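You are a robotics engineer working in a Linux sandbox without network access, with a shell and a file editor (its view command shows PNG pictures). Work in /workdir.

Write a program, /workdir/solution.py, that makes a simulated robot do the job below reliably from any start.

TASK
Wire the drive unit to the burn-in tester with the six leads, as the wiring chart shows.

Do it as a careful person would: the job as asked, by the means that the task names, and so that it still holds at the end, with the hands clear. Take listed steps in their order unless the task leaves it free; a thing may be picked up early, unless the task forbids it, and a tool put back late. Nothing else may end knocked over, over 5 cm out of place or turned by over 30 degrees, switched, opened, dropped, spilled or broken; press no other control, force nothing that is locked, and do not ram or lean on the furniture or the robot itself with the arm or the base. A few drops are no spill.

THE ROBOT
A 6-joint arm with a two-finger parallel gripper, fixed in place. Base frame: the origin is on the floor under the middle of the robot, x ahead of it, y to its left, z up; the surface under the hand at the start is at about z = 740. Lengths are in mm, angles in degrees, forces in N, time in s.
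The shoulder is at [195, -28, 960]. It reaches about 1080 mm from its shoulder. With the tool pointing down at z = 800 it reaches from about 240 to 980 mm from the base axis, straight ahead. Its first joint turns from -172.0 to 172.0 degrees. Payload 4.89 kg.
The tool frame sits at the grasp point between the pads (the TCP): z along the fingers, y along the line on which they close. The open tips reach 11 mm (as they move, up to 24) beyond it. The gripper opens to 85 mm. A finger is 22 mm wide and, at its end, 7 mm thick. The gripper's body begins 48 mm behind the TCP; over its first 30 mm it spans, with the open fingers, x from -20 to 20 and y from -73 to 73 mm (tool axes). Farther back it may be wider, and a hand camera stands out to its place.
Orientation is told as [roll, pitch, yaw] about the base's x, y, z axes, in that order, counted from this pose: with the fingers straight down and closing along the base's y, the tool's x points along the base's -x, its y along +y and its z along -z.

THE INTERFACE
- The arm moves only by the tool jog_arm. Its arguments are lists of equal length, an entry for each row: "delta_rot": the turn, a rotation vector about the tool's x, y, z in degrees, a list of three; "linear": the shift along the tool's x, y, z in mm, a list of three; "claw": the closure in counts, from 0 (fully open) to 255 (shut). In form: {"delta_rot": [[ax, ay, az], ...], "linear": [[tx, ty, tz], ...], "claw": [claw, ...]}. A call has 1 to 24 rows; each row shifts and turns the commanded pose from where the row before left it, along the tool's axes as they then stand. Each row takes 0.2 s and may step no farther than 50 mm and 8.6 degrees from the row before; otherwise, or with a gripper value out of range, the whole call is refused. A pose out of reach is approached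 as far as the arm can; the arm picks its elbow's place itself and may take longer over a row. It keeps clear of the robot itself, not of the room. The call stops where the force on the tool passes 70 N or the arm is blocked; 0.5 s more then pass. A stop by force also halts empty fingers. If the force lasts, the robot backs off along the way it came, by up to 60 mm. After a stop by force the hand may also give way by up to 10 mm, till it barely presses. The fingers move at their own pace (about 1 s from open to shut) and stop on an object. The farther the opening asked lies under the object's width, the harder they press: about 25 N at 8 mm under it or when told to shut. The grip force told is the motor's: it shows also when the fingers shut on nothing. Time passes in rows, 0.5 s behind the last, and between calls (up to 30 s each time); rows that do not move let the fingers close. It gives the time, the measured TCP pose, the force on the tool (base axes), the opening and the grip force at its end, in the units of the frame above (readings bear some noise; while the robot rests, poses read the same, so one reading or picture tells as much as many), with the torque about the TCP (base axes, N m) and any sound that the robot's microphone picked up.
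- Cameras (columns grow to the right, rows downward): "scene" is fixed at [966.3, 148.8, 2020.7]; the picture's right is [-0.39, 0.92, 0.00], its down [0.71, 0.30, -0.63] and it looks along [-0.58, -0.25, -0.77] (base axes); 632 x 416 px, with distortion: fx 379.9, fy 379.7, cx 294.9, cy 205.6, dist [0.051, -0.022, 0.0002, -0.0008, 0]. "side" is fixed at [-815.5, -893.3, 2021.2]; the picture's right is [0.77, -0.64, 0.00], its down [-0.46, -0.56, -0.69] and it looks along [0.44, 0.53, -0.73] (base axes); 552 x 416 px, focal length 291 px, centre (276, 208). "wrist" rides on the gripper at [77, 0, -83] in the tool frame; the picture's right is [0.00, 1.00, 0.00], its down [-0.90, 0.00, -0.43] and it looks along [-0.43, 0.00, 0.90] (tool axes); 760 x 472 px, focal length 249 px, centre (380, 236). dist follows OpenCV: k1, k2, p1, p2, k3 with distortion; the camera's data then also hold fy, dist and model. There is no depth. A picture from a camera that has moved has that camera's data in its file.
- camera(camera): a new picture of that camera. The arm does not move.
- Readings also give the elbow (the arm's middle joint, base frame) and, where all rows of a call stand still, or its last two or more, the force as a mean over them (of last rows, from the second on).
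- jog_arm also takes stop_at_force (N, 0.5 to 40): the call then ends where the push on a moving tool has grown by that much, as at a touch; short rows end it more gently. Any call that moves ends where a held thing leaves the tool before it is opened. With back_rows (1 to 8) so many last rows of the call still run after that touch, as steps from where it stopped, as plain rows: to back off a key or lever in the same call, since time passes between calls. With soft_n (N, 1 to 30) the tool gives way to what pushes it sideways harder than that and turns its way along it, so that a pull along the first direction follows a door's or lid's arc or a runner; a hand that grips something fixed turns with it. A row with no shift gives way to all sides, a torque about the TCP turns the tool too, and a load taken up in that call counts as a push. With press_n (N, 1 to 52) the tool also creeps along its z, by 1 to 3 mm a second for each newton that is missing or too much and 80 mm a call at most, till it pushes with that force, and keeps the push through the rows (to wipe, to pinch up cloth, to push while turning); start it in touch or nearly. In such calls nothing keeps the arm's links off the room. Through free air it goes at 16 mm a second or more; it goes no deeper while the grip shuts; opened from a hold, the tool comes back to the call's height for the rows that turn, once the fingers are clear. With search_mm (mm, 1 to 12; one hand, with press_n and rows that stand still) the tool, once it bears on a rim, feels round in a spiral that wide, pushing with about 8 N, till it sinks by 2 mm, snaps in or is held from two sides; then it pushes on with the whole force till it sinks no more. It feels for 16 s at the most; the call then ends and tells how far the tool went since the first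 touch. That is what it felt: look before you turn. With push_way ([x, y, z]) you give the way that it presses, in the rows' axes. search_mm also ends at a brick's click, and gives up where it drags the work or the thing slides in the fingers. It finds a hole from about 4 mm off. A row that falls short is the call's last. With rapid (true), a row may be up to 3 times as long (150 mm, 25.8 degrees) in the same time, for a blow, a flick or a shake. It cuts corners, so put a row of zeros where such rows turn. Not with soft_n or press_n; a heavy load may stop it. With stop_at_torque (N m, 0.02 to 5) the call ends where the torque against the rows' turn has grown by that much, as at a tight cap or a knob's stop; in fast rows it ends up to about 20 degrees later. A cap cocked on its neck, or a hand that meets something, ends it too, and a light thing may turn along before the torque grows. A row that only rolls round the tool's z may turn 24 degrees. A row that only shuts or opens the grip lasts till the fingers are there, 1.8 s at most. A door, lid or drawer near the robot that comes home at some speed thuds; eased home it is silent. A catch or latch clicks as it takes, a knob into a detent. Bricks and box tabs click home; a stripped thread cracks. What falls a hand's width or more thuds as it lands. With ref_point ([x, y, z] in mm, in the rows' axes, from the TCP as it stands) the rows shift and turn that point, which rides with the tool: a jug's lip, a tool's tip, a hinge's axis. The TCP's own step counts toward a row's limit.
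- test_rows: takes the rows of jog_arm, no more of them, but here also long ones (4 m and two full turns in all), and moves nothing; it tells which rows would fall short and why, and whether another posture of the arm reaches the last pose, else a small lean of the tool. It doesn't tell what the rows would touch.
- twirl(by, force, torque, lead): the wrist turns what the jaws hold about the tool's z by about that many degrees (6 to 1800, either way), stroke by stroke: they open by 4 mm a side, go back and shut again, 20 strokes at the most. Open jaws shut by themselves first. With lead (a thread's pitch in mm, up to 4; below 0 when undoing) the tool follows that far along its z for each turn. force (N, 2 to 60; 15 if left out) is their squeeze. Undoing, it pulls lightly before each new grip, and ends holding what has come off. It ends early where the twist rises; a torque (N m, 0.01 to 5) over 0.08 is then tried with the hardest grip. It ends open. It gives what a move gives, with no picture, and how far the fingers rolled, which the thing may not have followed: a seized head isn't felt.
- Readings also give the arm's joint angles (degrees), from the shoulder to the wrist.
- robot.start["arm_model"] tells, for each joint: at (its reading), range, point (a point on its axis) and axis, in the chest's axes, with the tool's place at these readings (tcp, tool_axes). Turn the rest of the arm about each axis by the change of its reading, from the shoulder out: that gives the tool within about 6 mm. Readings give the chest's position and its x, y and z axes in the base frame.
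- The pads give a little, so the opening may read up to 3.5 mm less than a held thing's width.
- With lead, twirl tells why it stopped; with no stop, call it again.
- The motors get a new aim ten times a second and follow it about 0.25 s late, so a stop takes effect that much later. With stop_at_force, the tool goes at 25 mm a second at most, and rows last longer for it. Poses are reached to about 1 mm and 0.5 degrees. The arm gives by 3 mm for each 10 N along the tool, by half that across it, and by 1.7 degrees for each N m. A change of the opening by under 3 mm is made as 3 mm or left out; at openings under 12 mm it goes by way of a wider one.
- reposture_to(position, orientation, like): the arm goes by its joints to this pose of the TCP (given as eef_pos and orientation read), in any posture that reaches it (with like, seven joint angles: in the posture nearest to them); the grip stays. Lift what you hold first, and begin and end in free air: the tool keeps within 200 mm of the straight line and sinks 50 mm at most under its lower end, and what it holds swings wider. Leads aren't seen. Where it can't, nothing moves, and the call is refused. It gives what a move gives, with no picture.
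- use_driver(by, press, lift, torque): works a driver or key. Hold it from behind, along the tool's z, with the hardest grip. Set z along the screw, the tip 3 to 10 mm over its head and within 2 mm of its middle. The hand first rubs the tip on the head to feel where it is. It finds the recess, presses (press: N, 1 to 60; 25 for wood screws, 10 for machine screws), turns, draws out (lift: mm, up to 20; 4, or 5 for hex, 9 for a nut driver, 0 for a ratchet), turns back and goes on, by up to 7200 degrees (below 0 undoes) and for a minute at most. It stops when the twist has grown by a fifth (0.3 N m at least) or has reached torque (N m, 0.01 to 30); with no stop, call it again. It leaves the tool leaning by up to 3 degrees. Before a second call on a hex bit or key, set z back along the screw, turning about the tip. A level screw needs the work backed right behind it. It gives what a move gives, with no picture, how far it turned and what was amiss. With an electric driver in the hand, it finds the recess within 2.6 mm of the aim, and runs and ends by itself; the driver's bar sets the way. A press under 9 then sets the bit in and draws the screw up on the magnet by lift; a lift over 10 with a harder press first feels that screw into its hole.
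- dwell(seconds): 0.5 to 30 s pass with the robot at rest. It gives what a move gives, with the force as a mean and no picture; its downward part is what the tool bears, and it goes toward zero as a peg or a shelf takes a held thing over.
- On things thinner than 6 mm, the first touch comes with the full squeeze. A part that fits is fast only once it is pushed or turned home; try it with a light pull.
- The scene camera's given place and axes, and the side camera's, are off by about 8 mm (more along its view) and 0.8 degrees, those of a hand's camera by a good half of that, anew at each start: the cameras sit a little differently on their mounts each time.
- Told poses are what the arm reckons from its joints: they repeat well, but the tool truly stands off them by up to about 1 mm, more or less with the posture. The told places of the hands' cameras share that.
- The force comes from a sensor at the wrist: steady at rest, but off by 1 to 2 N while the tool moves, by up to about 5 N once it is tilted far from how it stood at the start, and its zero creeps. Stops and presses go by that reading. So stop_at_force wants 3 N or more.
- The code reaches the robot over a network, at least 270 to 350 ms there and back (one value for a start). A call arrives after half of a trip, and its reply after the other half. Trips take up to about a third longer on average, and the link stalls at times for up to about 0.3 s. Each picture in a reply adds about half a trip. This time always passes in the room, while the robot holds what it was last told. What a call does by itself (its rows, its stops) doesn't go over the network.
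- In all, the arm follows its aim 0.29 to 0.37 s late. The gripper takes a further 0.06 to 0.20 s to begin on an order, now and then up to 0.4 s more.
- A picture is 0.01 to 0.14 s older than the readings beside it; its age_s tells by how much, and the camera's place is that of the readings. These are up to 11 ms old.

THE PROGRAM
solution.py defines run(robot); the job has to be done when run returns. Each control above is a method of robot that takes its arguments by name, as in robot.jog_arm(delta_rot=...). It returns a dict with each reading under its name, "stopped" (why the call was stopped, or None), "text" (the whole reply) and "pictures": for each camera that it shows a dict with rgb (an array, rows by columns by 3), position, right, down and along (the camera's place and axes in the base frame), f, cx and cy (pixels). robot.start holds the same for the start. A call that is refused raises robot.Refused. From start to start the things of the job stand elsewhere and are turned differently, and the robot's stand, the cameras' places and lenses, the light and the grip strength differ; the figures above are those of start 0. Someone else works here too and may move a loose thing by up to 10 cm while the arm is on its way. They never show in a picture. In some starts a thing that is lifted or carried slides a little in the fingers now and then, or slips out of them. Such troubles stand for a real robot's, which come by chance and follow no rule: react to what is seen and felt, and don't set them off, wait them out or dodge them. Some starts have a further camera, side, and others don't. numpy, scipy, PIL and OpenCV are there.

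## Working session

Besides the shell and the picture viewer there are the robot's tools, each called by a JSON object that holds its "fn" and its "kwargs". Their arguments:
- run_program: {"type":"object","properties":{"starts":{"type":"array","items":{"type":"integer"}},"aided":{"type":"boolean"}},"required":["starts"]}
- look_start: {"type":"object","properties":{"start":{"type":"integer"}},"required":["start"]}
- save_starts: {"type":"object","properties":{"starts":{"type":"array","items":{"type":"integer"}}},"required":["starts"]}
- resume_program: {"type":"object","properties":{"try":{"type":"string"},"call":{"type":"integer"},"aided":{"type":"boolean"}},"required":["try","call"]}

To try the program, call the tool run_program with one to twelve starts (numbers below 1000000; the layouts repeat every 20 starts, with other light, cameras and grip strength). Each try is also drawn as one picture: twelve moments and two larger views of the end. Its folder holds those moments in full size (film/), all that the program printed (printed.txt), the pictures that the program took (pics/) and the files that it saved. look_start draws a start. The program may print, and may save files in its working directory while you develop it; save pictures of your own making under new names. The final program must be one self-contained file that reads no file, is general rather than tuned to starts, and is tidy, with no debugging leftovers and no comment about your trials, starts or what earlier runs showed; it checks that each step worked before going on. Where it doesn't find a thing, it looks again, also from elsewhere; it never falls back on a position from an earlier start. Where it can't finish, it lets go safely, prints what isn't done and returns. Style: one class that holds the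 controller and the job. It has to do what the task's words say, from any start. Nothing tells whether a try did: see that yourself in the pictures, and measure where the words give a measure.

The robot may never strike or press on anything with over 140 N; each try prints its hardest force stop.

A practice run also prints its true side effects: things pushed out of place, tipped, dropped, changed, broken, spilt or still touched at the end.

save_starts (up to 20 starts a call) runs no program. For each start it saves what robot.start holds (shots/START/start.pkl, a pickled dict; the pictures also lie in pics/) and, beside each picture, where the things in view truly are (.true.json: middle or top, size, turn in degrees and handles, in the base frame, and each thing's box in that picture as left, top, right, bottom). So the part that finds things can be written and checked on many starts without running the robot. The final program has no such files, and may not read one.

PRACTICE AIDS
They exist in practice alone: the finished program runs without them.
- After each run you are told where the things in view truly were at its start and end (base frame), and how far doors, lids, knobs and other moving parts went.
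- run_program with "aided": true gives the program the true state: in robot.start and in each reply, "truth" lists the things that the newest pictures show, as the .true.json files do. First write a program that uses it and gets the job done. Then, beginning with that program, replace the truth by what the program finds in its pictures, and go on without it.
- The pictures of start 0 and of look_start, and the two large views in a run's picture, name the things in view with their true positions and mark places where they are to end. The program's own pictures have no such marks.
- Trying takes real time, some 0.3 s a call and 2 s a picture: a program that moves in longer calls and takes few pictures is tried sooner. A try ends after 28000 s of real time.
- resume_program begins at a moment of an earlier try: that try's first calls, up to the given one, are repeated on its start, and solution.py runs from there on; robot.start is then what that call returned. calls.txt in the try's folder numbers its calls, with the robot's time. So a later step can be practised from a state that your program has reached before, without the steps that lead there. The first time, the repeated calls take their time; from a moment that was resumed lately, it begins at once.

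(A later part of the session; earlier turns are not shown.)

View /workdir/pics/t1.png

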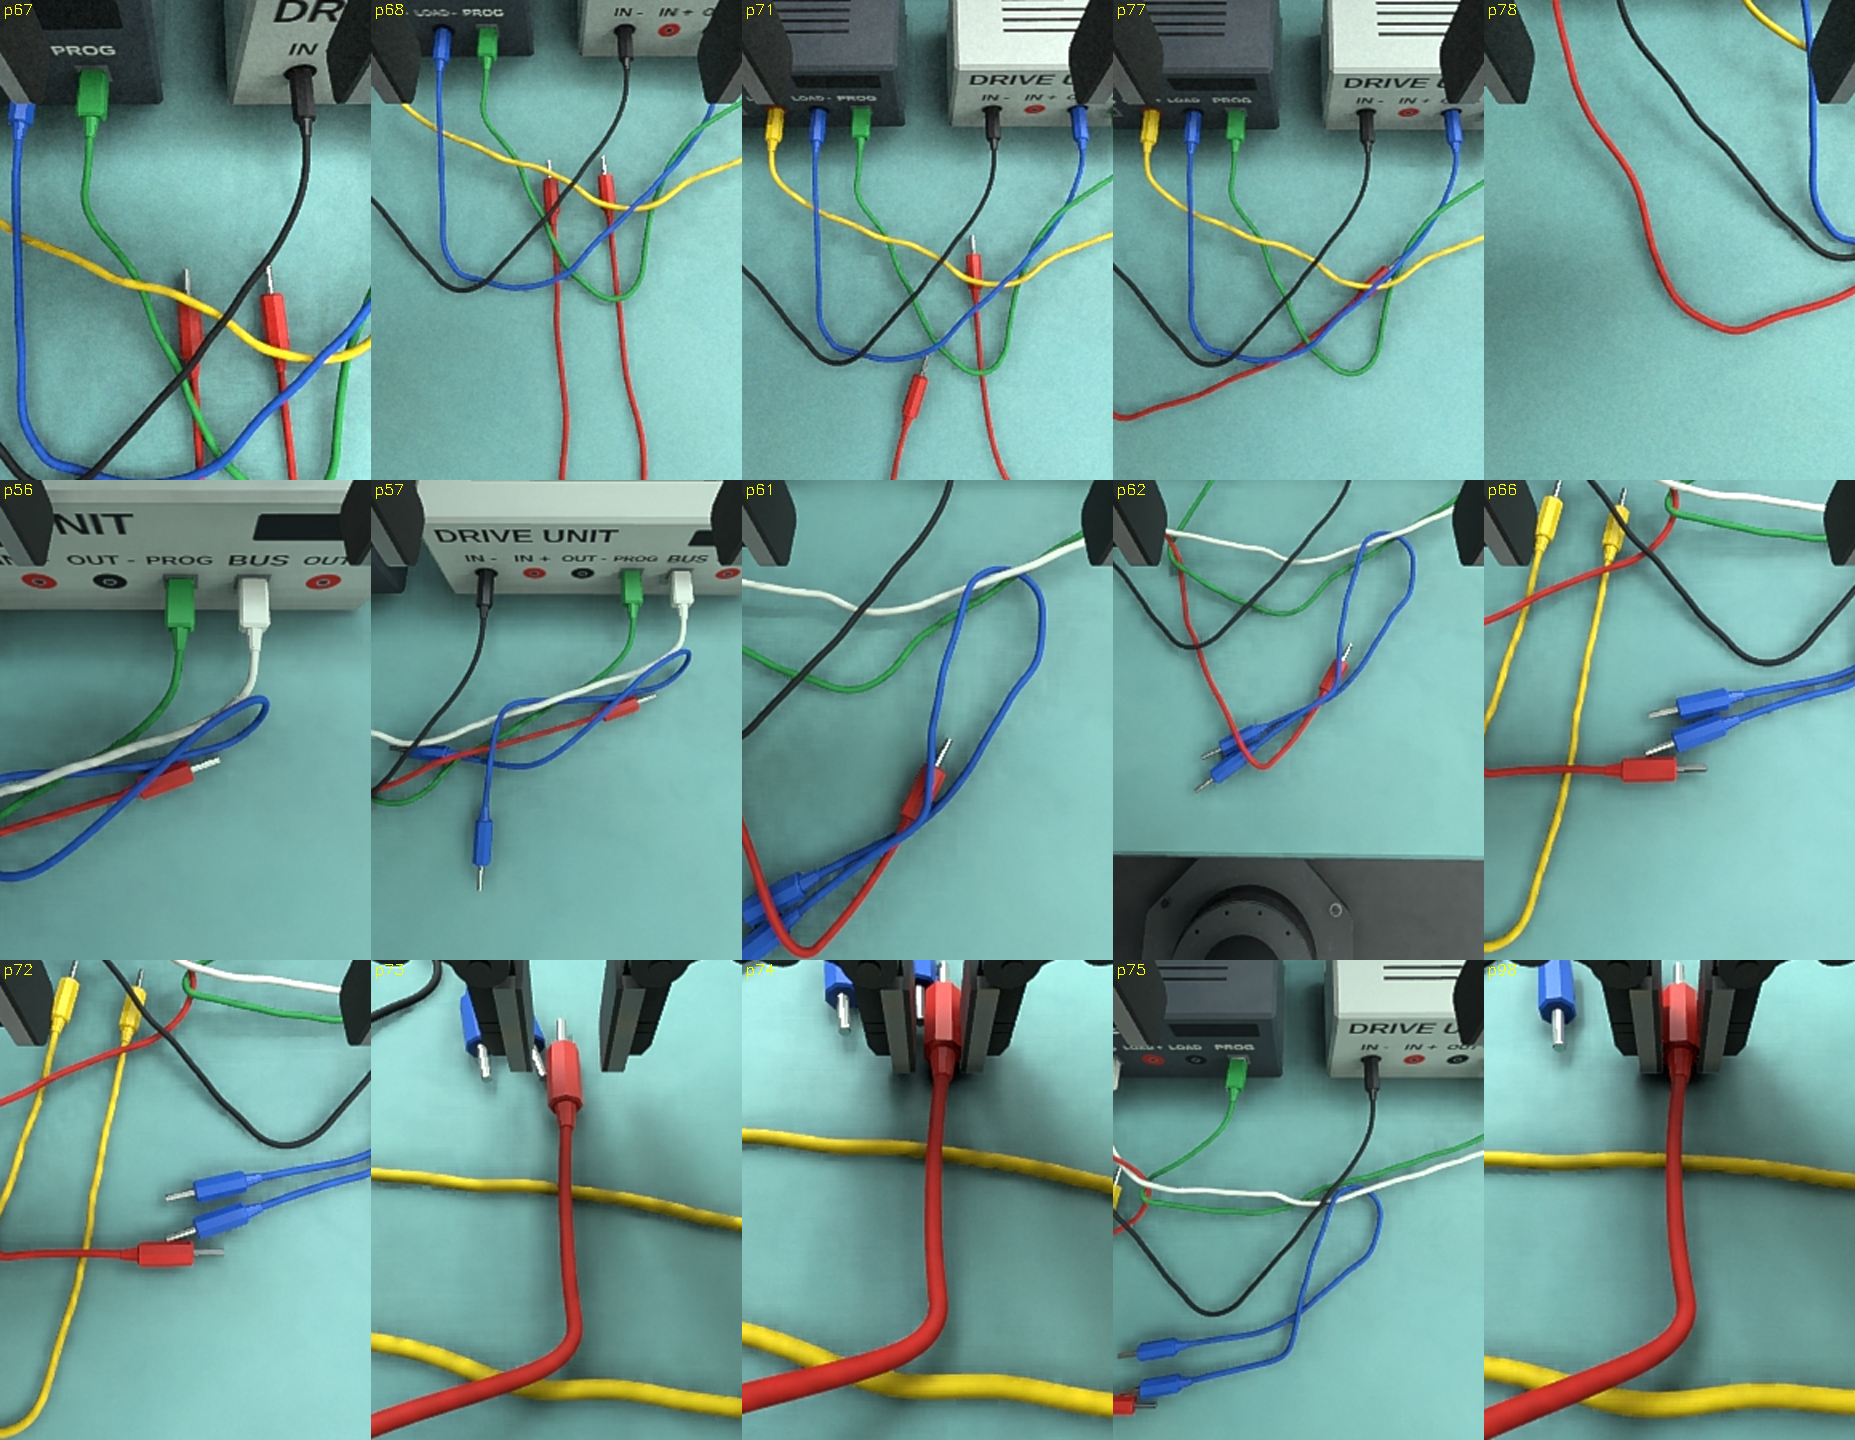

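```bash
cd /workdir/dev && cat job.py
```

```text
import itertools
from collections import namedtuple
from types import SimpleNamespace

import cv2
import numpy as np
from scipy.optimize import least_squares
from scipy.spatial.transform import Rotation

UP = np.array([0.0, 0.0, 1.0])
TOOL_DOWN = np.diag([-1.0, 1.0, -1.0])
BENCH_Z = 740.0
BENCH_RGB = np.array([0.42, 0.62, 0.60], np.float32)
SOCKET_Z = BENCH_Z + 40.0
PITCH = 36.0
CLEAR_ROWS = 250
CAMERA_AT = np.array([77.0, 0.0, -83.0])
FINGER_END = 22.5
TILT = 8.0
TRAVEL_Z = BENCH_Z + 145.0
LEAD_LENGTH = 510.0
UNIT_SIZE = np.array([250.0, 120.0, 105.0])
HAND = np.array([(x * i, y * j, z) for x, y, z in ((11, 19, 23), (11, 23, -12), (20, 42, -33), (20, 55, -48), (20, 66, -62),
                                                   (20, 66, -80), (40, 40, -80)) for i in (-1, 0, 1) for j in (-1, 0, 1)]
                + [(x, y, z) for x in (60, 100) for y in (-35, 0, 35) for z in (-65, -100)], float)
BANANA = SimpleNamespace(length=28.0, width=12.0, height=12.0, nose=16.0, nose_width=4.0, grip=19.0)
DATA = SimpleNamespace(length=26.0, width=14.0, height=11.0, nose=12.0, nose_width=11.5, grip=18.5)
KINDS = {"red": BANANA, "black": BANANA, "yellow": BANANA, "blue": BANANA, "white": DATA, "green": DATA}
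Plug = namedtuple("Plug", "colour point heading score")


class Wiring:
    def __init__(self, robot):
        self.robot = robot
        self.claw = 0
        self.eye = np.zeros(6)
        self.sightings = []
        self.units = []
        self.plan = {}
        self.snapped = False
        self.seated = set()
        self.read(robot.start)

    # ------------------------------------------------------------ geometry
    @staticmethod
    def way(heading):
        angle = np.radians(heading)
        return np.stack([np.cos(angle), np.sin(angle), np.zeros_like(angle)], -1)

    def bearing(self, vector):
        """The heading of a vector, within half a turn of the way that the units face."""
        return (np.degrees(np.arctan2(vector[..., 1], vector[..., 0])) - self.heading + 180) % 360 - 180 + self.heading

    @staticmethod
    def attitude(heading, tilt=0.0, roll=0.0):
        return Rotation.from_euler("ZXY", [heading, roll, -tilt], degrees=True).as_matrix() @ TOOL_DOWN

    def spot(self, ahead, left, z):
        return ahead * self.way(self.heading) + left * self.way(self.heading + 90) + z * UP

    def panel_point(self, unit, right, up=0.0, out=0.0):
        x, y, heading, z = unit
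        right, up, out = (np.asarray(a, float)[..., None] for a in (right, up, out))
        return np.array([x, y, z]) + right * self.way(heading - 90) + up * UP - out * self.way(heading)

    # ------------------------------------------------------------ motion
    def read(self, reply):
        self.reply = reply
        self.pos = np.array(reply["eef_pos"], float)
        self.rot = Rotation.from_euler("xyz", reply["orientation"], degrees=True).as_matrix() @ TOOL_DOWN
        self.force = np.array(reply.get("mean force", reply["force"]), float)
        self.opening = reply["opening"]
        self.snapped |= "snap" in reply["text"]

    def move(self, *legs, step=45.0, rest=0, **options):
        """Go through the (place, attitude) legs in straight lines. True if the tool got to the end."""
        pos, rot = self.pos, self.rot
        rows = []
        for goal, goal_rot in legs:
            turn = np.zeros(3) if goal_rot is None else Rotation.from_matrix(rot.T @ goal_rot).as_rotvec(degrees=True)
            count = int(np.ceil(max(np.linalg.norm(goal - pos) / step, np.linalg.norm(turn) / 8.4, 1)))
            shift = (goal - pos) / count
            for _ in range(count):
                linear = rot.T @ shift
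                pos, rot = pos + shift, rot @ Rotation.from_rotvec(turn / count, degrees=True).as_matrix()
                rows.append((linear.tolist(), (turn / count).tolist(), pos))
        rows += [([0, 0, 0], [0, 0, 0], pos)] * rest
        while rows:
            batch, rows = rows[:24], rows[24:]
            self.read(self.robot.jog_arm(linear=[r[0] for r in batch], delta_rot=[r[1] for r in batch],
                                         claw=[self.claw] * len(batch), **options))
            if self.reply["stopped"] or np.linalg.norm(self.pos - batch[-1][2]) > 15:
                if not options: self.note("STOP", self.reply["stopped"], self.pos - batch[-1][2], self.force)
                return False
        return True

    def set_gap(self, gap):
        self.claw = int(np.interp(gap, [0, 18, 26, 85], [255, 200, 175, 0]))

    def swing_to(self, heading):
        """Turn about the first joint until the tool stands at this bearing."""
        axis = np.array(self.robot.start["arm_model"]["point"][0]) * [1, 1, 0]
        offset = self.pos - axis
        angle = (heading - np.degrees(np.arctan2(offset[1], offset[0])) + 180) % 360 - 180
        turns = Rotation.from_euler("z", np.linspace(0, angle, 5)[1:, None], degrees=True).as_matrix()
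        return self.move(*[(axis + turn @ offset, self.rot) for turn in turns])

    # ------------------------------------------------------------ pictures
    def look(self):
        return self.make_view(self.robot.camera(camera="wrist")["pictures"]["wrist"])

    def look_at_leads(self):
        view = self.look()
        view.masks = self.lead_masks(view)
        return view

    def look_down(self, point, height):
        """Look straight down on a point of the bench from this height."""
        rot = self.attitude(self.heading, -8)
        self.move((np.r_[point[:2], BENCH_Z + height] - rot @ CAMERA_AT, rot))
        return self.look_at_leads()

    def make_view(self, picture):
        rgb = picture["rgb"].astype(np.float32) / 255
        red, green, blue = cv2.split(cv2.blur(rgb, (5, 5)))
        teal = (green > 1.15 * red) & (green > 0.2) & (np.abs(blue - green) < 0.2 * green)
        if teal.mean() > 0.02:
            rgb *= BENCH_RGB / np.median(rgb[teal], axis=0)
        return SimpleNamespace(rgb=rgb, teal=teal, told=np.array(picture["position"], float), f=picture["f"],
                               axes=np.array([picture["right"], picture["down"], picture["along"]], float).T,
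                               centre=np.array([picture["cx"], picture["cy"]]) - 0.5)

    def camera(self, view, eye=None):
        eye = self.eye if eye is None else eye
        return view.told + view.axes @ eye[:3], view.axes @ cv2.Rodrigues(np.radians(eye[3:]))[0]

    def project(self, view, points, eye=None):
        place, axes = self.camera(view, eye)
        local = (points - place) @ axes
        return view.centre + view.f * local[..., :2] / np.maximum(local[..., 2:], 1.0)

    def rays(self, view, pixels):
        flat = (np.asarray(pixels, float) - view.centre) / view.f
        return np.concatenate([flat, np.ones_like(flat[..., :1])], -1) @ self.camera(view)[1].T

    def at_height(self, view, pixels, z):
        place, rays = self.camera(view)[0], self.rays(view, pixels)
        return place + rays * (z - place[2]) / np.minimum(rays[..., 2:], -1e-3)

    def sample(self, view, image, points, outside=0.0):
        pixels = np.clip(self.project(view, points), -10, 2000).astype(np.float32)
        return cv2.remap(image, pixels[..., 0], pixels[..., 1], cv2.INTER_LINEAR, borderValue=outside)

    # ------------------------------------------------------------ bench and units
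    def find_bench(self, view):
        """Find the bench's front edge: the longest straight stretch of its outline that faces the robot."""
        teal = cv2.morphologyEx(view.teal.astype(np.uint8), cv2.MORPH_OPEN, np.ones((7, 7)))
        outlines = cv2.findContours(teal, cv2.RETR_EXTERNAL, cv2.CHAIN_APPROX_NONE)[0]
        if not outlines:
            return False
        pixels = max(outlines, key=cv2.contourArea)[:, 0]
        pixels = pixels[np.all((pixels > 3) & (pixels < np.array(teal.shape[::-1]) - 4), axis=1)]
        points = np.unique(np.round(self.at_height(view, pixels, BENCH_Z)[:, :2] / 5) * 5, axis=0)
        if len(points) < 50:
            return False
        edges = []
        for heading in np.arange(-180, 180, 1.0):
            ahead = points @ self.way(heading)[:2]
            if ahead.min() > 150:
                edges.append((np.sum(ahead < ahead.min() + 12), heading, ahead.min()))
        if not edges or max(edges)[0] < 30:
            return False
        _, self.heading, self.edge = max(edges)
        return True

    def panel_image(self, view, unit, right, up):
        return self.sample(view, view.rgb, self.panel_point(unit, *np.meshgrid(right, up)))

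    def symmetry(self, view, unit, right, reach):
        span = np.arange(-reach - 11, reach + 11.5, 0.5)
        patch = self.panel_image(view, unit, right + span, span)
        patch = cv2.GaussianBlur(patch, (0, 0), 1.0)[::2, ::2]
        disc = np.hypot(*np.mgrid[-11:12, -11:12]) <= 11.5
        windows = np.lib.stride_tricks.sliding_window_view(patch, (23, 23), (0, 1))[..., disc]
        windows = windows - windows.mean(-1, keepdims=True)
        return (windows * windows[..., ::-1]).mean((2, 3)) / ((windows ** 2).mean((2, 3)) + 1e-4)

    def find_units(self, view):
        red, green, blue = cv2.split(view.rgb)
        mask = ((red > 1.6 * np.maximum(green, blue)) & (red > 0.15)).astype(np.uint8)
        _, _, stats, centres = cv2.connectedComponentsWithStats(mask)
        rings = []
        for (_, _, width, height, area), centre in zip(stats[1:], centres[1:]):
            point = self.at_height(view, centre, SOCKET_Z)
            size = 17 * view.f / ((point - view.told) @ view.axes[:, 2])
            if area > 10 and 0.6 * size < width < 1.6 * size and height < 1.6 * size:
                rings.append(point)
        found = []
        for a, b in itertools.permutations(rings, 2):
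            gap = np.linalg.norm(b - a)
            steps = int(round(gap / PITCH))
            heading = np.degrees(np.arctan2(b[1] - a[1], b[0] - a[0])) + 90
            if 1 <= steps <= 5 and abs(gap - steps * PITCH) < 8 and self.way(heading) @ self.way(self.heading) > 0.7:
                for first in range(6 - steps):
                    middle = (a + b) / 2 + (2.5 - first - steps / 2) * PITCH * self.way(heading - 90)
                    unit = np.array([middle[0], middle[1], heading, SOCKET_Z])
                    scores = [self.symmetry(view, unit, (i - 2.5) * PITCH, 3).max() for i in range(6)]
                    found.append((np.mean(scores), unit))
        units = []
        for score, unit in sorted(found, key=lambda f: -f[0]):
            if score > 0.65 and all(np.linalg.norm(unit[:2] - u[:2]) > 6 * PITCH for u in units):
                units.append(unit)
        if len(units) < 2:
            return False
        self.units = sorted(units[:2], key=lambda u: u[:2] @ self.way(self.heading - 90)[:2])
        return True

    def sight_sockets(self, view, reach=8):
        seen = 0
        for number, unit in enumerate(self.units):
            for index in range(6):
                right = (index - 2.5) * PITCH
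                centre = self.panel_point(unit, right)
                column, row = self.project(view, centre)
                sight = centre - view.told
                if not (25 < column < 735 and 25 < row < CLEAR_ROWS + 10) or np.linalg.norm(sight) > 480 \
                        or sight @ self.way(unit[2]) < 0.45 * np.linalg.norm(sight):
                    continue
                score = self.symmetry(view, unit, right, reach)
                j, i = np.unravel_index(score.argmax(), score.shape)
                if score[j, i] < 0.7 or not (0 < i < 2 * reach and 0 < j < 2 * reach):
                    continue
                di, dj = ((a - c) / (2 * (a - 2 * b + c)) for a, b, c in (score[j, i - 1:i + 2], score[j - 1:j + 2, i]))
                pixel = self.project(view, self.panel_point(unit, right + i + di - reach, j + dj - reach))
                self.sightings.append((view, number, right, pixel))
                seen += 1
        return seen

    def calibrate(self):
        def misfit(x):
            units = x[6:].reshape(2, 4)
            errors = [self.project(view, self.panel_point(units[number], right), x[:6]) - pixel
                      for view, number, right, pixel in self.sightings]
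            return np.r_[np.concatenate(errors) / 0.7, x[:3] / 5, x[3:6] / 0.3, (units[:, 3] - SOCKET_Z) / 0.3]

        fit = least_squares(misfit, np.r_[self.eye, np.ravel(self.units)], loss="soft_l1")
        self.eye, self.units = fit.x[:6], list(fit.x[6:].reshape(2, 4))
        return np.median(np.abs(fit.fun))

    @property
    def middle(self):
        return np.mean(self.units, axis=0)

    def survey(self):
        self.find_bench(self.make_view(self.robot.start["pictures"]["wrist"]))
        self.swing_to(self.heading)
        for left in (0, 150, -150):
            self.move((self.spot(self.edge + 150, left, 1020), self.attitude(self.heading, 35)))
            view = self.look()
            if self.find_units(view):
                break
        else:
            return False
        self.sight_sockets(view)
        self.words = []
        for number, right, up, out, turn, tilt in ((0, 145, 200, 150, 0, 55), (0, -40, 130, 50, -35, 25), (0, 0, 90, 50, 0, 50),
                                                   (1, 0, 90, 50, 0, 50), (1, 40, 130, 50, 35, 25)):
            unit = self.units[number]
            self.move((self.panel_point(unit, right, up, out), self.attitude(unit[2] + turn, tilt)))
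            view = self.look()
            self.sight_sockets(view)
            self.calibrate()
            if right == 0:
                self.words.append(self.panel_words(view, number))
        self.heading = self.middle[2]
        return True

    # ------------------------------------------------------------ chart
    @staticmethod
    def hues(rgb):
        """How strongly each pixel shows each of the four vivid lead colours, from 0 to 1."""
        red, green, blue = cv2.split(rgb + 0.02)
        ratios = {"red": red / np.maximum(green, blue),
                  "yellow": np.minimum(red, green) / np.maximum(blue, 2 * (red - green)),
                  "green": green / np.maximum(red, blue) * 1.15,
                  "blue": blue / np.maximum(red, green) * 1.15}
        return {colour: np.clip((ratio - 1.25) / 0.6, 0, 1) for colour, ratio in ratios.items()}

    @staticmethod
    def word(patch):
        """The lettering in a patch, cut to its outline and brought to a standard size."""
        grey = cv2.GaussianBlur(patch.mean(2), (0, 0), 1.0)
        ink = np.abs(grey - np.median(np.r_[grey[0], grey[-1]]))
        ink /= np.percentile(ink, 98) + 1e-3
        rows = np.flatnonzero((ink > 0.45).mean(1) > 0.12)
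        if len(rows) < 4:
            return np.zeros((24, 96), np.float32)
        line = ink[rows[0]:rows[-1] + 1]
        columns = np.flatnonzero(line[len(line) // 4:-len(line) // 4].max(0) > 0.3)
        return cv2.resize(line[:, columns[0]:columns[-1] + 1], (96, 24))

    @staticmethod
    def likeness(word, other):
< truncated lines 305-509 >
..., -kind.grip)
        if not self.hand_fits(grip, plug.heading):
            return 1000.0
        return self.clutter(view, self.obstacles(view, plug, self.trace(view, plug, 10)), grip, plug.heading, 24, kind.width + 24)[0]

    def good_place(self, view, taken, grips, headings):
        """How poor each of these places is for a plug to lie in."""
        out = (self.middle[:2] - grips[:, :2]) @ self.way(self.heading)[:2]
        room = grips @ self.way(self.heading) - self.edge
        return sum(self.clutter(view, taken, grips, headings, 26 + extra, 38 + extra) / (20 + 5 * extra) for extra in (0, 14, 28)) \
            + np.maximum(90 - out, 0) / 4 + np.maximum(90 - room, 0) / 4 + np.maximum(np.abs(headings - self.heading) - 60, 0) / 15

    def slack(self, colour, points, used):
        """How much cable is left over between these points and the lead's seated plug, if it has one."""
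        spans = [np.linalg.norm(points - self.socket(colour, number, 42), axis=-1)
                 for number in (0, 1) if (colour, number) in self.seated]
        return LEAD_LENGTH - 42 - used - (spans[0] if spans else np.zeros(len(points)))

    # ------------------------------------------------------------ handling
    def rise(self):
        self.move((self.pos + 30 * UP - 4 * self.rot[:, 2], None), (np.r_[self.pos[:2] - 15 * self.way(self.heading)[:2], TRAVEL_Z], None))

    def grip(self, gap):
        self.set_gap(gap)
        self.move(rest=2)

    def let_go(self):
        self.grip(max(self.opening + 6, 15))
        self.rise()

    def holds(self, colour):
        return -2.0 < self.opening - KINDS[colour].width < 1.5

    def touch_down(self, pos, rot):
        """Lower the fingers until they feel the bench. Gives how far over it they were stopped."""
        self.move((pos + 4 * UP, rot), step=11)
        self.move((self.pos - 9 * UP, None), step=1, stop_at_force=3.5)
        self.note("down", self.pos - pos, self.force)
        return self.pos[2] - pos[2]

    def pick(self, plug):
        """Take a plug by its body. Gives where its tip then is in the camera's frame, or None."""
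        kind = KINDS[plug.colour]
        self.set_gap(kind.width + 8)
        pos, rot = self.grasp_pose(self.along(plug, -kind.grip), plug.heading)
        if not self.move((np.r_[pos[:2], TRAVEL_Z], rot), (pos + 25 * UP, rot)):
            return None
        view = self.look_at_leads()
        seen = self.fit_plug(view, plug, 7, range(-6, 7), 0.5)
        left = (self.along(seen, -kind.grip) - view.told) @ view.axes[:, 0]
        ahead = (seen.point - plug.point) @ self.way(plug.heading)
        self.note("pre", seen.score, ahead, left, seen.heading - plug.heading)
        if seen.score < 0.6 * plug.score or abs(left) > 4 or not -1.5 < ahead < 6.8:
            return None
        if self.touch_down(np.r_[self.pos[:2], pos[2]] + left * view.axes[:, 0], rot) > 2.5:
            return None
        self.grip(0)
        view = self.look_at_leads()
        self.note("grip", self.opening, self.force)
        if not self.holds(plug.colour):
            return None
        return (self.along(plug, kind.nose) - view.told) @ view.axes * [0, 1, 1]

    def carry(self, plug, tip_goal, tip, back):
        """Carry the held plug, low and clear of the panels, until its tip is at the goal and points at them."""
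        inward, rot = self.way(self.heading), self.attitude(self.heading, TILT)
        start = self.pos - back * self.way(plug.heading) + 6 * UP
        lifted = np.r_[start[:2], self.pos[2] + 56]
        out = (self.middle[:2] - start[:2]) @ inward[:2]
        return self.move((start, None), (lifted, None), (lifted - max(85 - out, 0) * inward, None), (tip_goal - rot @ tip, rot), step=28)

    def lay_down(self, colour):
        """Put the held plug down on a free spot of the bench."""
        right, out = (a.ravel() for a in np.meshgrid(np.arange(-400.0, 400, 12), np.arange(90.0, 240, 12)))
        spots = self.panel_point(self.middle, right, BENCH_Z + 6 - SOCKET_Z, out)
        taken = np.max([mask > 0.55 for mask in self.overview.masks.values()], 0).astype(np.float32)
        cost = self.good_place(self.overview, taken, spots, np.full(len(spots), self.heading)) \
            + np.linalg.norm(spots - self.pos, axis=1) / 100 + np.maximum(40 - self.slack(colour, spots, 42), 0)
        pos, rot = self.grasp_pose(spots[cost.argmin()], self.heading)
        away = self.pos - 22 * self.way(self.heading)
        height = pos[2] + 56
        self.note("lay down", colour, pos, cost.min())
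        self.move((away, None), (np.r_[away[:2], height], None), (np.r_[pos[:2], height], rot), (pos + 15 * UP, rot), step=28)
        self.move((self.pos - 17 * UP, None), step=2, stop_at_force=3.5)

    def push_home(self, colour, number, gap):
        """Grip a plug anew that stands this far out of its socket, and push it home."""
        kind, inward = KINDS[colour], self.way(self.units[number][2])
        pos, rot = self.grasp_pose(self.socket(colour, number, gap + kind.grip), self.units[number][2], SOCKET_Z - 9)
        self.grip(kind.width + 7)
        self.move((np.r_[pos[:2], max(self.pos[2], pos[2])], rot), (pos, rot), step=20)
        self.grip(0)
        if not self.holds(colour):
            return False
        self.move((self.pos + (gap + 16) * inward, None), step=2, stop_at_force=30)
        self.note("home", gap, (self.pos - pos) @ inward, self.snapped, self.opening)
        return self.snapped or abs((self.pos - pos) @ inward - gap) < 2.5

    def plug_in(self, view, plug, number):
        """Take the plug and seat it in its socket of this unit. True if it went home."""
        colour, kind = plug.colour, KINDS[plug.colour]
        taken = self.obstacles(view, plug, self.trace(view, plug, 10))
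        nose_covered = self.clutter(view, taken, self.along(plug, kind.nose / 2 - 2), plug.heading, kind.nose + 4, 26)[0] > 20
        tip = self.pick(plug)
        if tip is None:
            return False
        socket, inward = self.socket(colour, number), self.way(self.units[number][2])
        rot = self.attitude(self.units[number][2], TILT)
        in_tool = self.rot.T @ (self.along(plug, kind.nose) - self.pos) * [1, 0, 1]
        arrived = self.carry(plug, socket - 65 * inward + 22 * UP, in_tool, 24 * nose_covered)
        view = self.look_at_leads()
        self.note("stage", self.opening, self.force, nose_covered)
        if self.opening < 3:
            return False
        if not (arrived and self.holds(colour)):
            self.lay_down(colour)
            return False
        front = socket - rot @ in_tool - 7 * inward
        self.move((front - 3 * inward + 18 * UP, rot), (front, rot), step=20)
        view = self.look()
        touch = self.pos + socket - (view.told + view.axes @ tip)
        self.note("front", self.opening, self.force, touch - front - 7 * inward)
        self.snapped = False
        self.move((touch - 5 * inward, None), step=3)
        self.move((self.pos + (kind.nose + 18) * inward, None), step=2, stop_at_force=20)
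        self.note("push", (self.pos - touch) @ inward, self.snapped, self.opening, self.force)
        if self.holds(colour) and not self.snapped and (self.pos - touch) @ inward < 4:
            self.move(rest=4, press_n=20, search_mm=7, push_way=(self.rot.T @ inward).tolist())
            self.note("search", (self.pos - touch) @ inward, self.snapped, self.opening, self.pos - touch)
        depth = (self.pos - touch) @ inward
        if self.snapped and depth > kind.nose - 4:
            return True
        if depth >= 4:
            return self.push_home(colour, number, max(kind.nose - depth, 0))
        if self.opening > 3:
            self.lay_down(colour)
        return False

    def plan_draw(self, view, plug):
        """Choose where to pinch a plug's cable and where to pull it to, so that the plug trails to a free spot."""
        chain = self.trace(view, plug, 36)
        taken = self.obstacles(view, plug, chain)
        ways = self.way(np.arange(0, 360, 15.0))
        options = []
        for index in range(8, len(chain) - 2, 2):
            pinch, heading = chain[index], self.bearing(chain[index - 2] - chain[index + 2])
            turned = 0 if abs(heading - self.heading) < 110 else -np.sign(heading - self.heading) * 180
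            shown = self.sample(view, view.masks[plug.colour], chain[None, index - 1:index + 2] - 2 * UP).min()
            if shown < 0.3 or not self.hand_fits(pinch, heading + turned):
                continue
            base = index / 12 + self.clutter(view, taken, pinch, heading, 26, 32)[0] / 8
            joints = chain[np.round(np.linspace(index, 2, 1 + round((index - 2) / 4))).astype(int)]
            links = np.linalg.norm(np.diff(joints, axis=0), axis=1)
            rope = np.repeat(joints[:, None], len(ways), 1)
            for distance in range(10, 200, 10):
                rope[0] += 10 * ways
                for k, link in enumerate(links):
                    vector = rope[k + 1] - rope[k]
                    rope[k + 1] = rope[k] + vector * link / np.linalg.norm(vector, axis=1, keepdims=True)
                headings = self.bearing(rope[-1] - rope[-2])
                turn = (self.bearing(rope[1] - rope[0]) - self.bearing(joints[1] - joints[0]) + 180) % 360 - 180
                out = (self.middle[:2] - rope[0][:, :2]) @ self.way(self.heading)[:2]
                cost = base + distance / 60 + self.good_place(view, taken, rope[-1] - 7 * self.way(headings), headings) \
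                    + np.maximum(30 - self.slack(plug.colour, rope[0], 6 * index), 0) + np.maximum(90 - out, 0) \
                    + np.maximum(self.edge + 20 - rope[0] @ self.way(self.heading), 0) \
                    + 100 * (ways @ (joints[1] - joints[0]) > 0) + 100 * (np.linalg.norm(rope[-1] - joints[-1], axis=1) < 20) \
                    + 100 * (np.abs(heading + turned + turn - self.heading) > 125)
                best = cost.argmin()
                options.append((cost[best], pinch, heading + turned, rope[0][best].copy(), heading + turned + turn[best], rope[-1][best].copy()))
        return min(options, key=lambda option: option[0], default=None)

    def draw_out(self, plug):
        """Pull a plug that the fingers cannot get at into the open by its cable."""
        view = self.look_down(self.along(plug, -60) - 30 * self.way(self.heading), 310)
        plug = self.fit_plug(view, plug, 4, range(-6, 7, 2), 0.5)
        plan = self.plan_draw(view, plug)
        self.note("draw", plug, plan)
        if plan is None or plan[0] > 100:
            return False
        _, pinch, heading, end, end_heading, _ = plan
        self.set_gap(15)
        pos, rot = self.grasp_pose(pinch, heading)
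        if not self.move((np.r_[pos[:2], TRAVEL_Z], rot), (pos + 45 * UP, rot)):
            return False
        self.look()
        self.touch_down(pos, rot)
        self.grip(0)
        self.note("pinch", self.opening)
        if 1 < self.opening < 6.5:
            pos, rot = self.grasp_pose(end, end_heading)
            self.move((self.pos + 12 * UP, None), (pos + 14 * UP, rot), (pos + 4 * UP, rot), step=5, stop_at_force=9)
            self.note("drawn", self.pos - pos, self.opening)
            self.look()
        self.let_go()
        return True

    # ------------------------------------------------------------ the job
    def threat(self, colour, plug):
        """How likely this lead, once wired, is to lie over that plug."""
        left, right = (self.socket(colour, number, 45) for number in (0, 1))
        sag = np.sqrt(max((LEAD_LENGTH - 90) ** 2 - np.sum((right - left) ** 2), 0)) / 2
        apex = (left + right) / 2 - sag * self.way(self.heading)
        line = np.r_[np.linspace(self.socket(colour, 0), left, 5), np.linspace(left, apex, 25),
                     np.linspace(apex, right, 25), np.linspace(right, self.socket(colour, 1), 5)]
        return np.exp(-(np.linalg.norm((line - self.along(plug, -19))[:, :2], axis=1).min() / 35) ** 2)

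    def choose(self, view, plugs):
        """The next plug and its unit. A lead that is begun is finished; else one is begun that will cover few plugs."""
        for colour, pair in plugs.items():
            if len(pair) == 1 == len(self.open_sockets(colour)):
                return pair[0], self.open_sockets(colour)[0]
        fresh = {colour: pair for colour, pair in plugs.items() if len(pair) == 2}
        if not fresh:
            return next(((pair[0], self.open_sockets(colour)[0]) for colour, pair in plugs.items() if pair), None)
        clear = {(a, b, k): 1 - self.threat(a, fresh[b][k]) for a in fresh for b in fresh for k in (0, 1)}
        crowded = {colour: sum(self.crowding(view, plug) > 30 for plug in pair) for colour, pair in fresh.items()}

        def trouble(order):
            covered = sum(1 - np.prod([clear[a, b, k] for a in order[:i]]) for i, b in enumerate(order) for k in (0, 1))
            spans = sum(i * (self.plan[colour][1] - self.plan[colour][0]) for i, colour in enumerate(order))
            return covered + 0.8 * crowded[order[0]] - 0.02 * spans

        order = min(itertools.permutations(fresh), key=trouble)
        colour = order[0]
        self.note("order", order, trouble(order), crowded)
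        facing = sum(self.way(plug.heading) for plug in fresh[colour]) + 0.5 * self.way(self.heading)
        pair = sorted(fresh[colour], key=lambda plug: np.cross(plug.point, facing)[2])
        number = max((0, 1), key=lambda n: np.linalg.norm(self.socket(colour, n) - pair[1 - n].point))
        return pair[number], number

    def step(self):
        """Look over the bench and bring one plug a step nearer to its socket."""
        self.set_gap(85)
        self.overview = self.look_down(self.panel_point(self.middle, 0, 0, 150), 345)
        plugs = {colour: self.find_plugs(self.overview, colour) for colour in self.plan if self.open_sockets(colour)}
        choice = self.choose(self.overview, plugs)
        if choice is None:
            return False
        plug, number = choice
        view = self.look_down(plug.point, 225)
        near = [seen for seen in self.find_plugs(view, plug.colour) if np.linalg.norm(seen.point - plug.point) < 25]
        self.note("plug", plug, number, near)
        if not near:
            return True
        plug = min(near, key=lambda seen: np.linalg.norm(seen.point - plug.point))
        self.note("crowding", self.crowding(view, plug))
        if self.crowding(view, plug) > 20:
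            self.draw_out(plug)
            return True
        if self.plug_in(view, plug, number):
            self.seated.add((plug.colour, number))
        self.let_go()
        return True

    def wire(self):
        for _ in range(26):
            if len(self.seated) == 12 or not self.step():
                break
        self.set_gap(85)
        for unit in self.units:
            self.look_down(self.panel_point(unit, 0, 0, 5), 235)
        self.look_down(self.panel_point(self.middle, 0, 0, 150), 345)
```

```bash
cd /workdir/dev && cat tail.py util.py brief.py seq.py show.py hand.py t3.py; ls ..; ls ../runs 2>/dev/null | head -50
```

```text
import pickle, traceback
class Dev(Wiring):
    def __init__(s,r):
        s.log=[]; s.notes=[]; s.calls=0; super().__init__(r)
    def read(s,reply):
        s.calls+=1; super().read(reply)
    last_truth=None
    def look(s):
        r=s.robot.camera(camera='wrist'); s.last_truth=r.get('truth'); return s.make_view(r['pictures']['wrist'])
    def make_view(s,pic):
        s.log.append(dict(pic=pic,p=s.pos,R=s.rot,opening=s.opening,truth=s.last_truth,seated=set(s.seated),t=s.reply['time_s'],call=s.calls+len(s.log))); return super().make_view(pic)
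    def note(s,*a):
        def f(x):
            if isinstance(x,(float,np.floating)): return f'{x:.2f}' if abs(x)<5 else f'{x:.1f}'
            if isinstance(x,(list,tuple,np.ndarray)): return '['+' '.join(f(y) for y in x)+']'
            return str(x)
        s.notes.append(f"{s.reply['time_s']:.0f}s p{len(s.log)-1} c{s.calls+len(s.log)-2} "+' '.join(f(x) for x in a))
def run(robot):
    w=Dev(robot)
    try:
        if w.survey() and w.read_chart():
            w.note(w.eye,w.plan); w.wire()
        print(len(w.seated),'seated')
    except Exception: traceback.print_exc()
    finally:
        open('notes.txt','w').write('\n'.join(w.notes)+'\n')
        pickle.dump(dict(log=w.log,eye=w.eye,units=w.units,plan=w.plan),open('log.pkl','wb'))
import sys,pickle,glob,json,importlib.util,numpy as np,cv2,time
from types import SimpleNamespace as NS
np.set_printoptions(precision=2,suppress=True,linewidth=200)
spec=importlib.util.spec_from_file_location('job','/workdir/dev/job.py');J=importlib.util.module_from_spec(spec);spec.loader.exec_module(J)
ST=pickle.load(open('/workdir/shots/0/start.pkl','rb'))
def load(run):
    D=pickle.load(open(f'/workdir/runs/{run}/log.pkl','rb'))
    w=J.Wiring(NS(start=ST)); w.eye=D['eye']; w.units=D['units']
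    if w.units: w.heading=(w.units[0][2]+w.units[1][2])/2
    return w,D
def truth(s):
    T={}
    for f in glob.glob(f'/workdir/shots/{s%20}/pics/*.true.json'):
        for t in json.load(open(f))['things']: T[(t['name'],tuple(t['centre']))]=t
    return [(k[0].split()[0],np.array(t['centre']),t['yaw']+90) for k,t in T.items() if 'plug' in k[0]]
def u8(x,g=1): return np.clip(x*255*g,0,255).astype('u1')
def save(fn,im): cv2.imwrite('/workdir/pics/'+fn,(u8(im) if im.dtype!=np.uint8 else im)[...,::-1] if im.ndim==3 else u8(im))
def grid(ims,cols):
    ims=list(ims)
    while len(ims)%cols: ims.append(np.zeros_like(ims[0]))
    return np.vstack([np.hstack(ims[i:i+cols]) for i in range(0,len(ims),cols)])
RUNS=[f'007_start{s}' for s in (0,1,2,4,6,7,8,10,11,15,17)]
import sys,re
for r in sys.argv[1:]:
    print('==',r)
    line=''
    for l in open(f'/workdir/runs/{r}/notes.txt').read().split('\n')[1:]:
        t=l.split()
        if len(t)<4: continue
        k=t[3]; rest=' '.join(t[4:]); n=re.findall(r'-?\d+\.?\d*|True|False',rest)
        if k=='plug':
            print(line); m=re.match(r'\[(\w+) \[.*?\] (\S+) (\S+)\] (\d) (.*)',rest)
            near=re.findall(r'\] (\S+) (\S+)\]',m[5])
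            line=f"{t[0]} {t[1]} {t[2]} {m[1]}{m[4]} h{float(m[2])+45:.0f} s{m[3]}/{'/'.join(x[1].rstrip(']') for x in near)}"
        elif k=='order': pass
        elif k=='crowding': line+=f' cr{float(n[0]):.0f}' if float(n[0]) else ''
        elif k=='pre': line+=f' pre({n[0]},{float(n[1]):.0f},{float(n[2]):.1f})'
        elif k=='down': line+=f' dn{float(n[2]):.1f}'
        elif k=='grip': line+=f' g{n[0]}'
        elif k=='stage': line+=f' st{n[0]}'+('N' if n[4]=='True' else '')+(f'F{max(abs(float(x)) for x in n[1:4]):.0f}' if max(abs(float(x)) for x in n[1:4])>3 else '')
        elif k=='front': pass
        elif k=='push': line+=f' push{float(n[0]):.1f}'+('+' if n[1]=='True' else '-')
        elif k=='draw': line+=' DRAW '+(rest.split('] ',2)[2].split()[0].strip('[') )
        elif k=='drawn': line+=' drawn'+('' if sum(abs(float(x)) for x in n[:3])<8 else ' SHORT')+f' {n[3]}'
        else: line+=f' {k.upper()} {rest[:70]}'
    print(line)
# seq.py run [min height] : ortho views of the overview pictures
from util import *
r=sys.argv[1]; w,D=load(r)
ims=[]
lo=int(sys.argv[2]) if len(sys.argv)>2 else 0
hi=int(sys.argv[3]) if len(sys.argv)>3 else 9999
for i,L in enumerate(D['log']):
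    if i>7 and lo<=i<=hi and L['pic']['position'][2]>1050:
        v=w.make_view(L['pic'])
        R,O=np.meshgrid(np.arange(-400,400,1.3),np.arange(-20,330,1.3))
        im=u8(w.sample(v,v.rgb,w.panel_point(w.middle,R,-34,O)),1.1).copy()
        cv2.putText(im,f"p{i} {L['t']:.0f}s",(5,262),0,.5,(0,0,0),1); ims.append(im)
save('seq.png',grid(ims[:18],3))
# show.py run cols scale idx...: upright wrist pictures (lower clear part)
from util import *
r=sys.argv[1]; w,D=load(r); cols=int(sys.argv[2]); sc=float(sys.argv[3])
ims=[]
for i in map(int,sys.argv[4:]):
    v=w.make_view(D['log'][i]['pic'])
    hw=int(min(380,930/cols/sc))
    im=u8(v.rgb[40:340,380-hw:380+hw][::-1,::-1],1.1)
    im=cv2.resize(im,None,fx=sc,fy=sc,interpolation=cv2.INTER_CUBIC)
    cv2.putText(im,f"p{i}",(3,14),0,.5,(255,255,0),1); ims.append(im)
save('t1.png',grid(ims,cols))
from util import *
r=sys.argv[1]; w,D=load(r)
ims=[]
for i,L in enumerate(D['log']):
    if i>7 and L['opening']<16:
        v=w.make_view(L['pic'])
        im=u8(v.rgb[190:350,335:425][::-1,::-1],1.1)
        im=cv2.resize(im,None,fx=1.7,fy=1.7,interpolation=cv2.INTER_CUBIC)
        cv2.putText(im,f"p{i}",(3,14),0,.5,(255,255,0),1); ims.append(im)
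save(sys.argv[2],grid(ims,12))
from util import *
J.Wiring.note=lambda s,*a: print('   ',*a)
for r in RUNS:
    w,D=load(r); s=int(r.split('start')[1])
    w.plan={'red': (0, 1), 'yellow': (3, 5), 'green': (5, 3), 'blue': (4, 2), 'black': (1, 0), 'white': (2, 4)}
    w.edge=w.middle[:2]@w.way(w.heading)[:2]-350
    v=w.make_view(D['log'][7]['pic'])
    t=time.time()
    v.masks=w.lead_masks(v)
    P={c:w.find_plugs(v,c) for c in J.KINDS}
    print(s,' '.join(f'{p.colour[:3]} {p.score:.2f}/{w.crowding(v,p):.0f}' for c in P for p in P[c]))
    p,n=w.choose(v,P); print('    ',p.colour,n,round(time.time()-t,1))
dev
montage.py
pics
runs
shots
solution.py
start0
002_start3
003_start3
004_start3
005_start3
006_start3
007_start0
007_start1
007_start10
007_start11
007_start12
007_start15
007_start17
007_start2
007_start4
007_start6
007_start7
007_start8
008_start12
009_start1
009_start12
009_start2
009_start7
010_start0
010_start1
010_start12
010_start8
```

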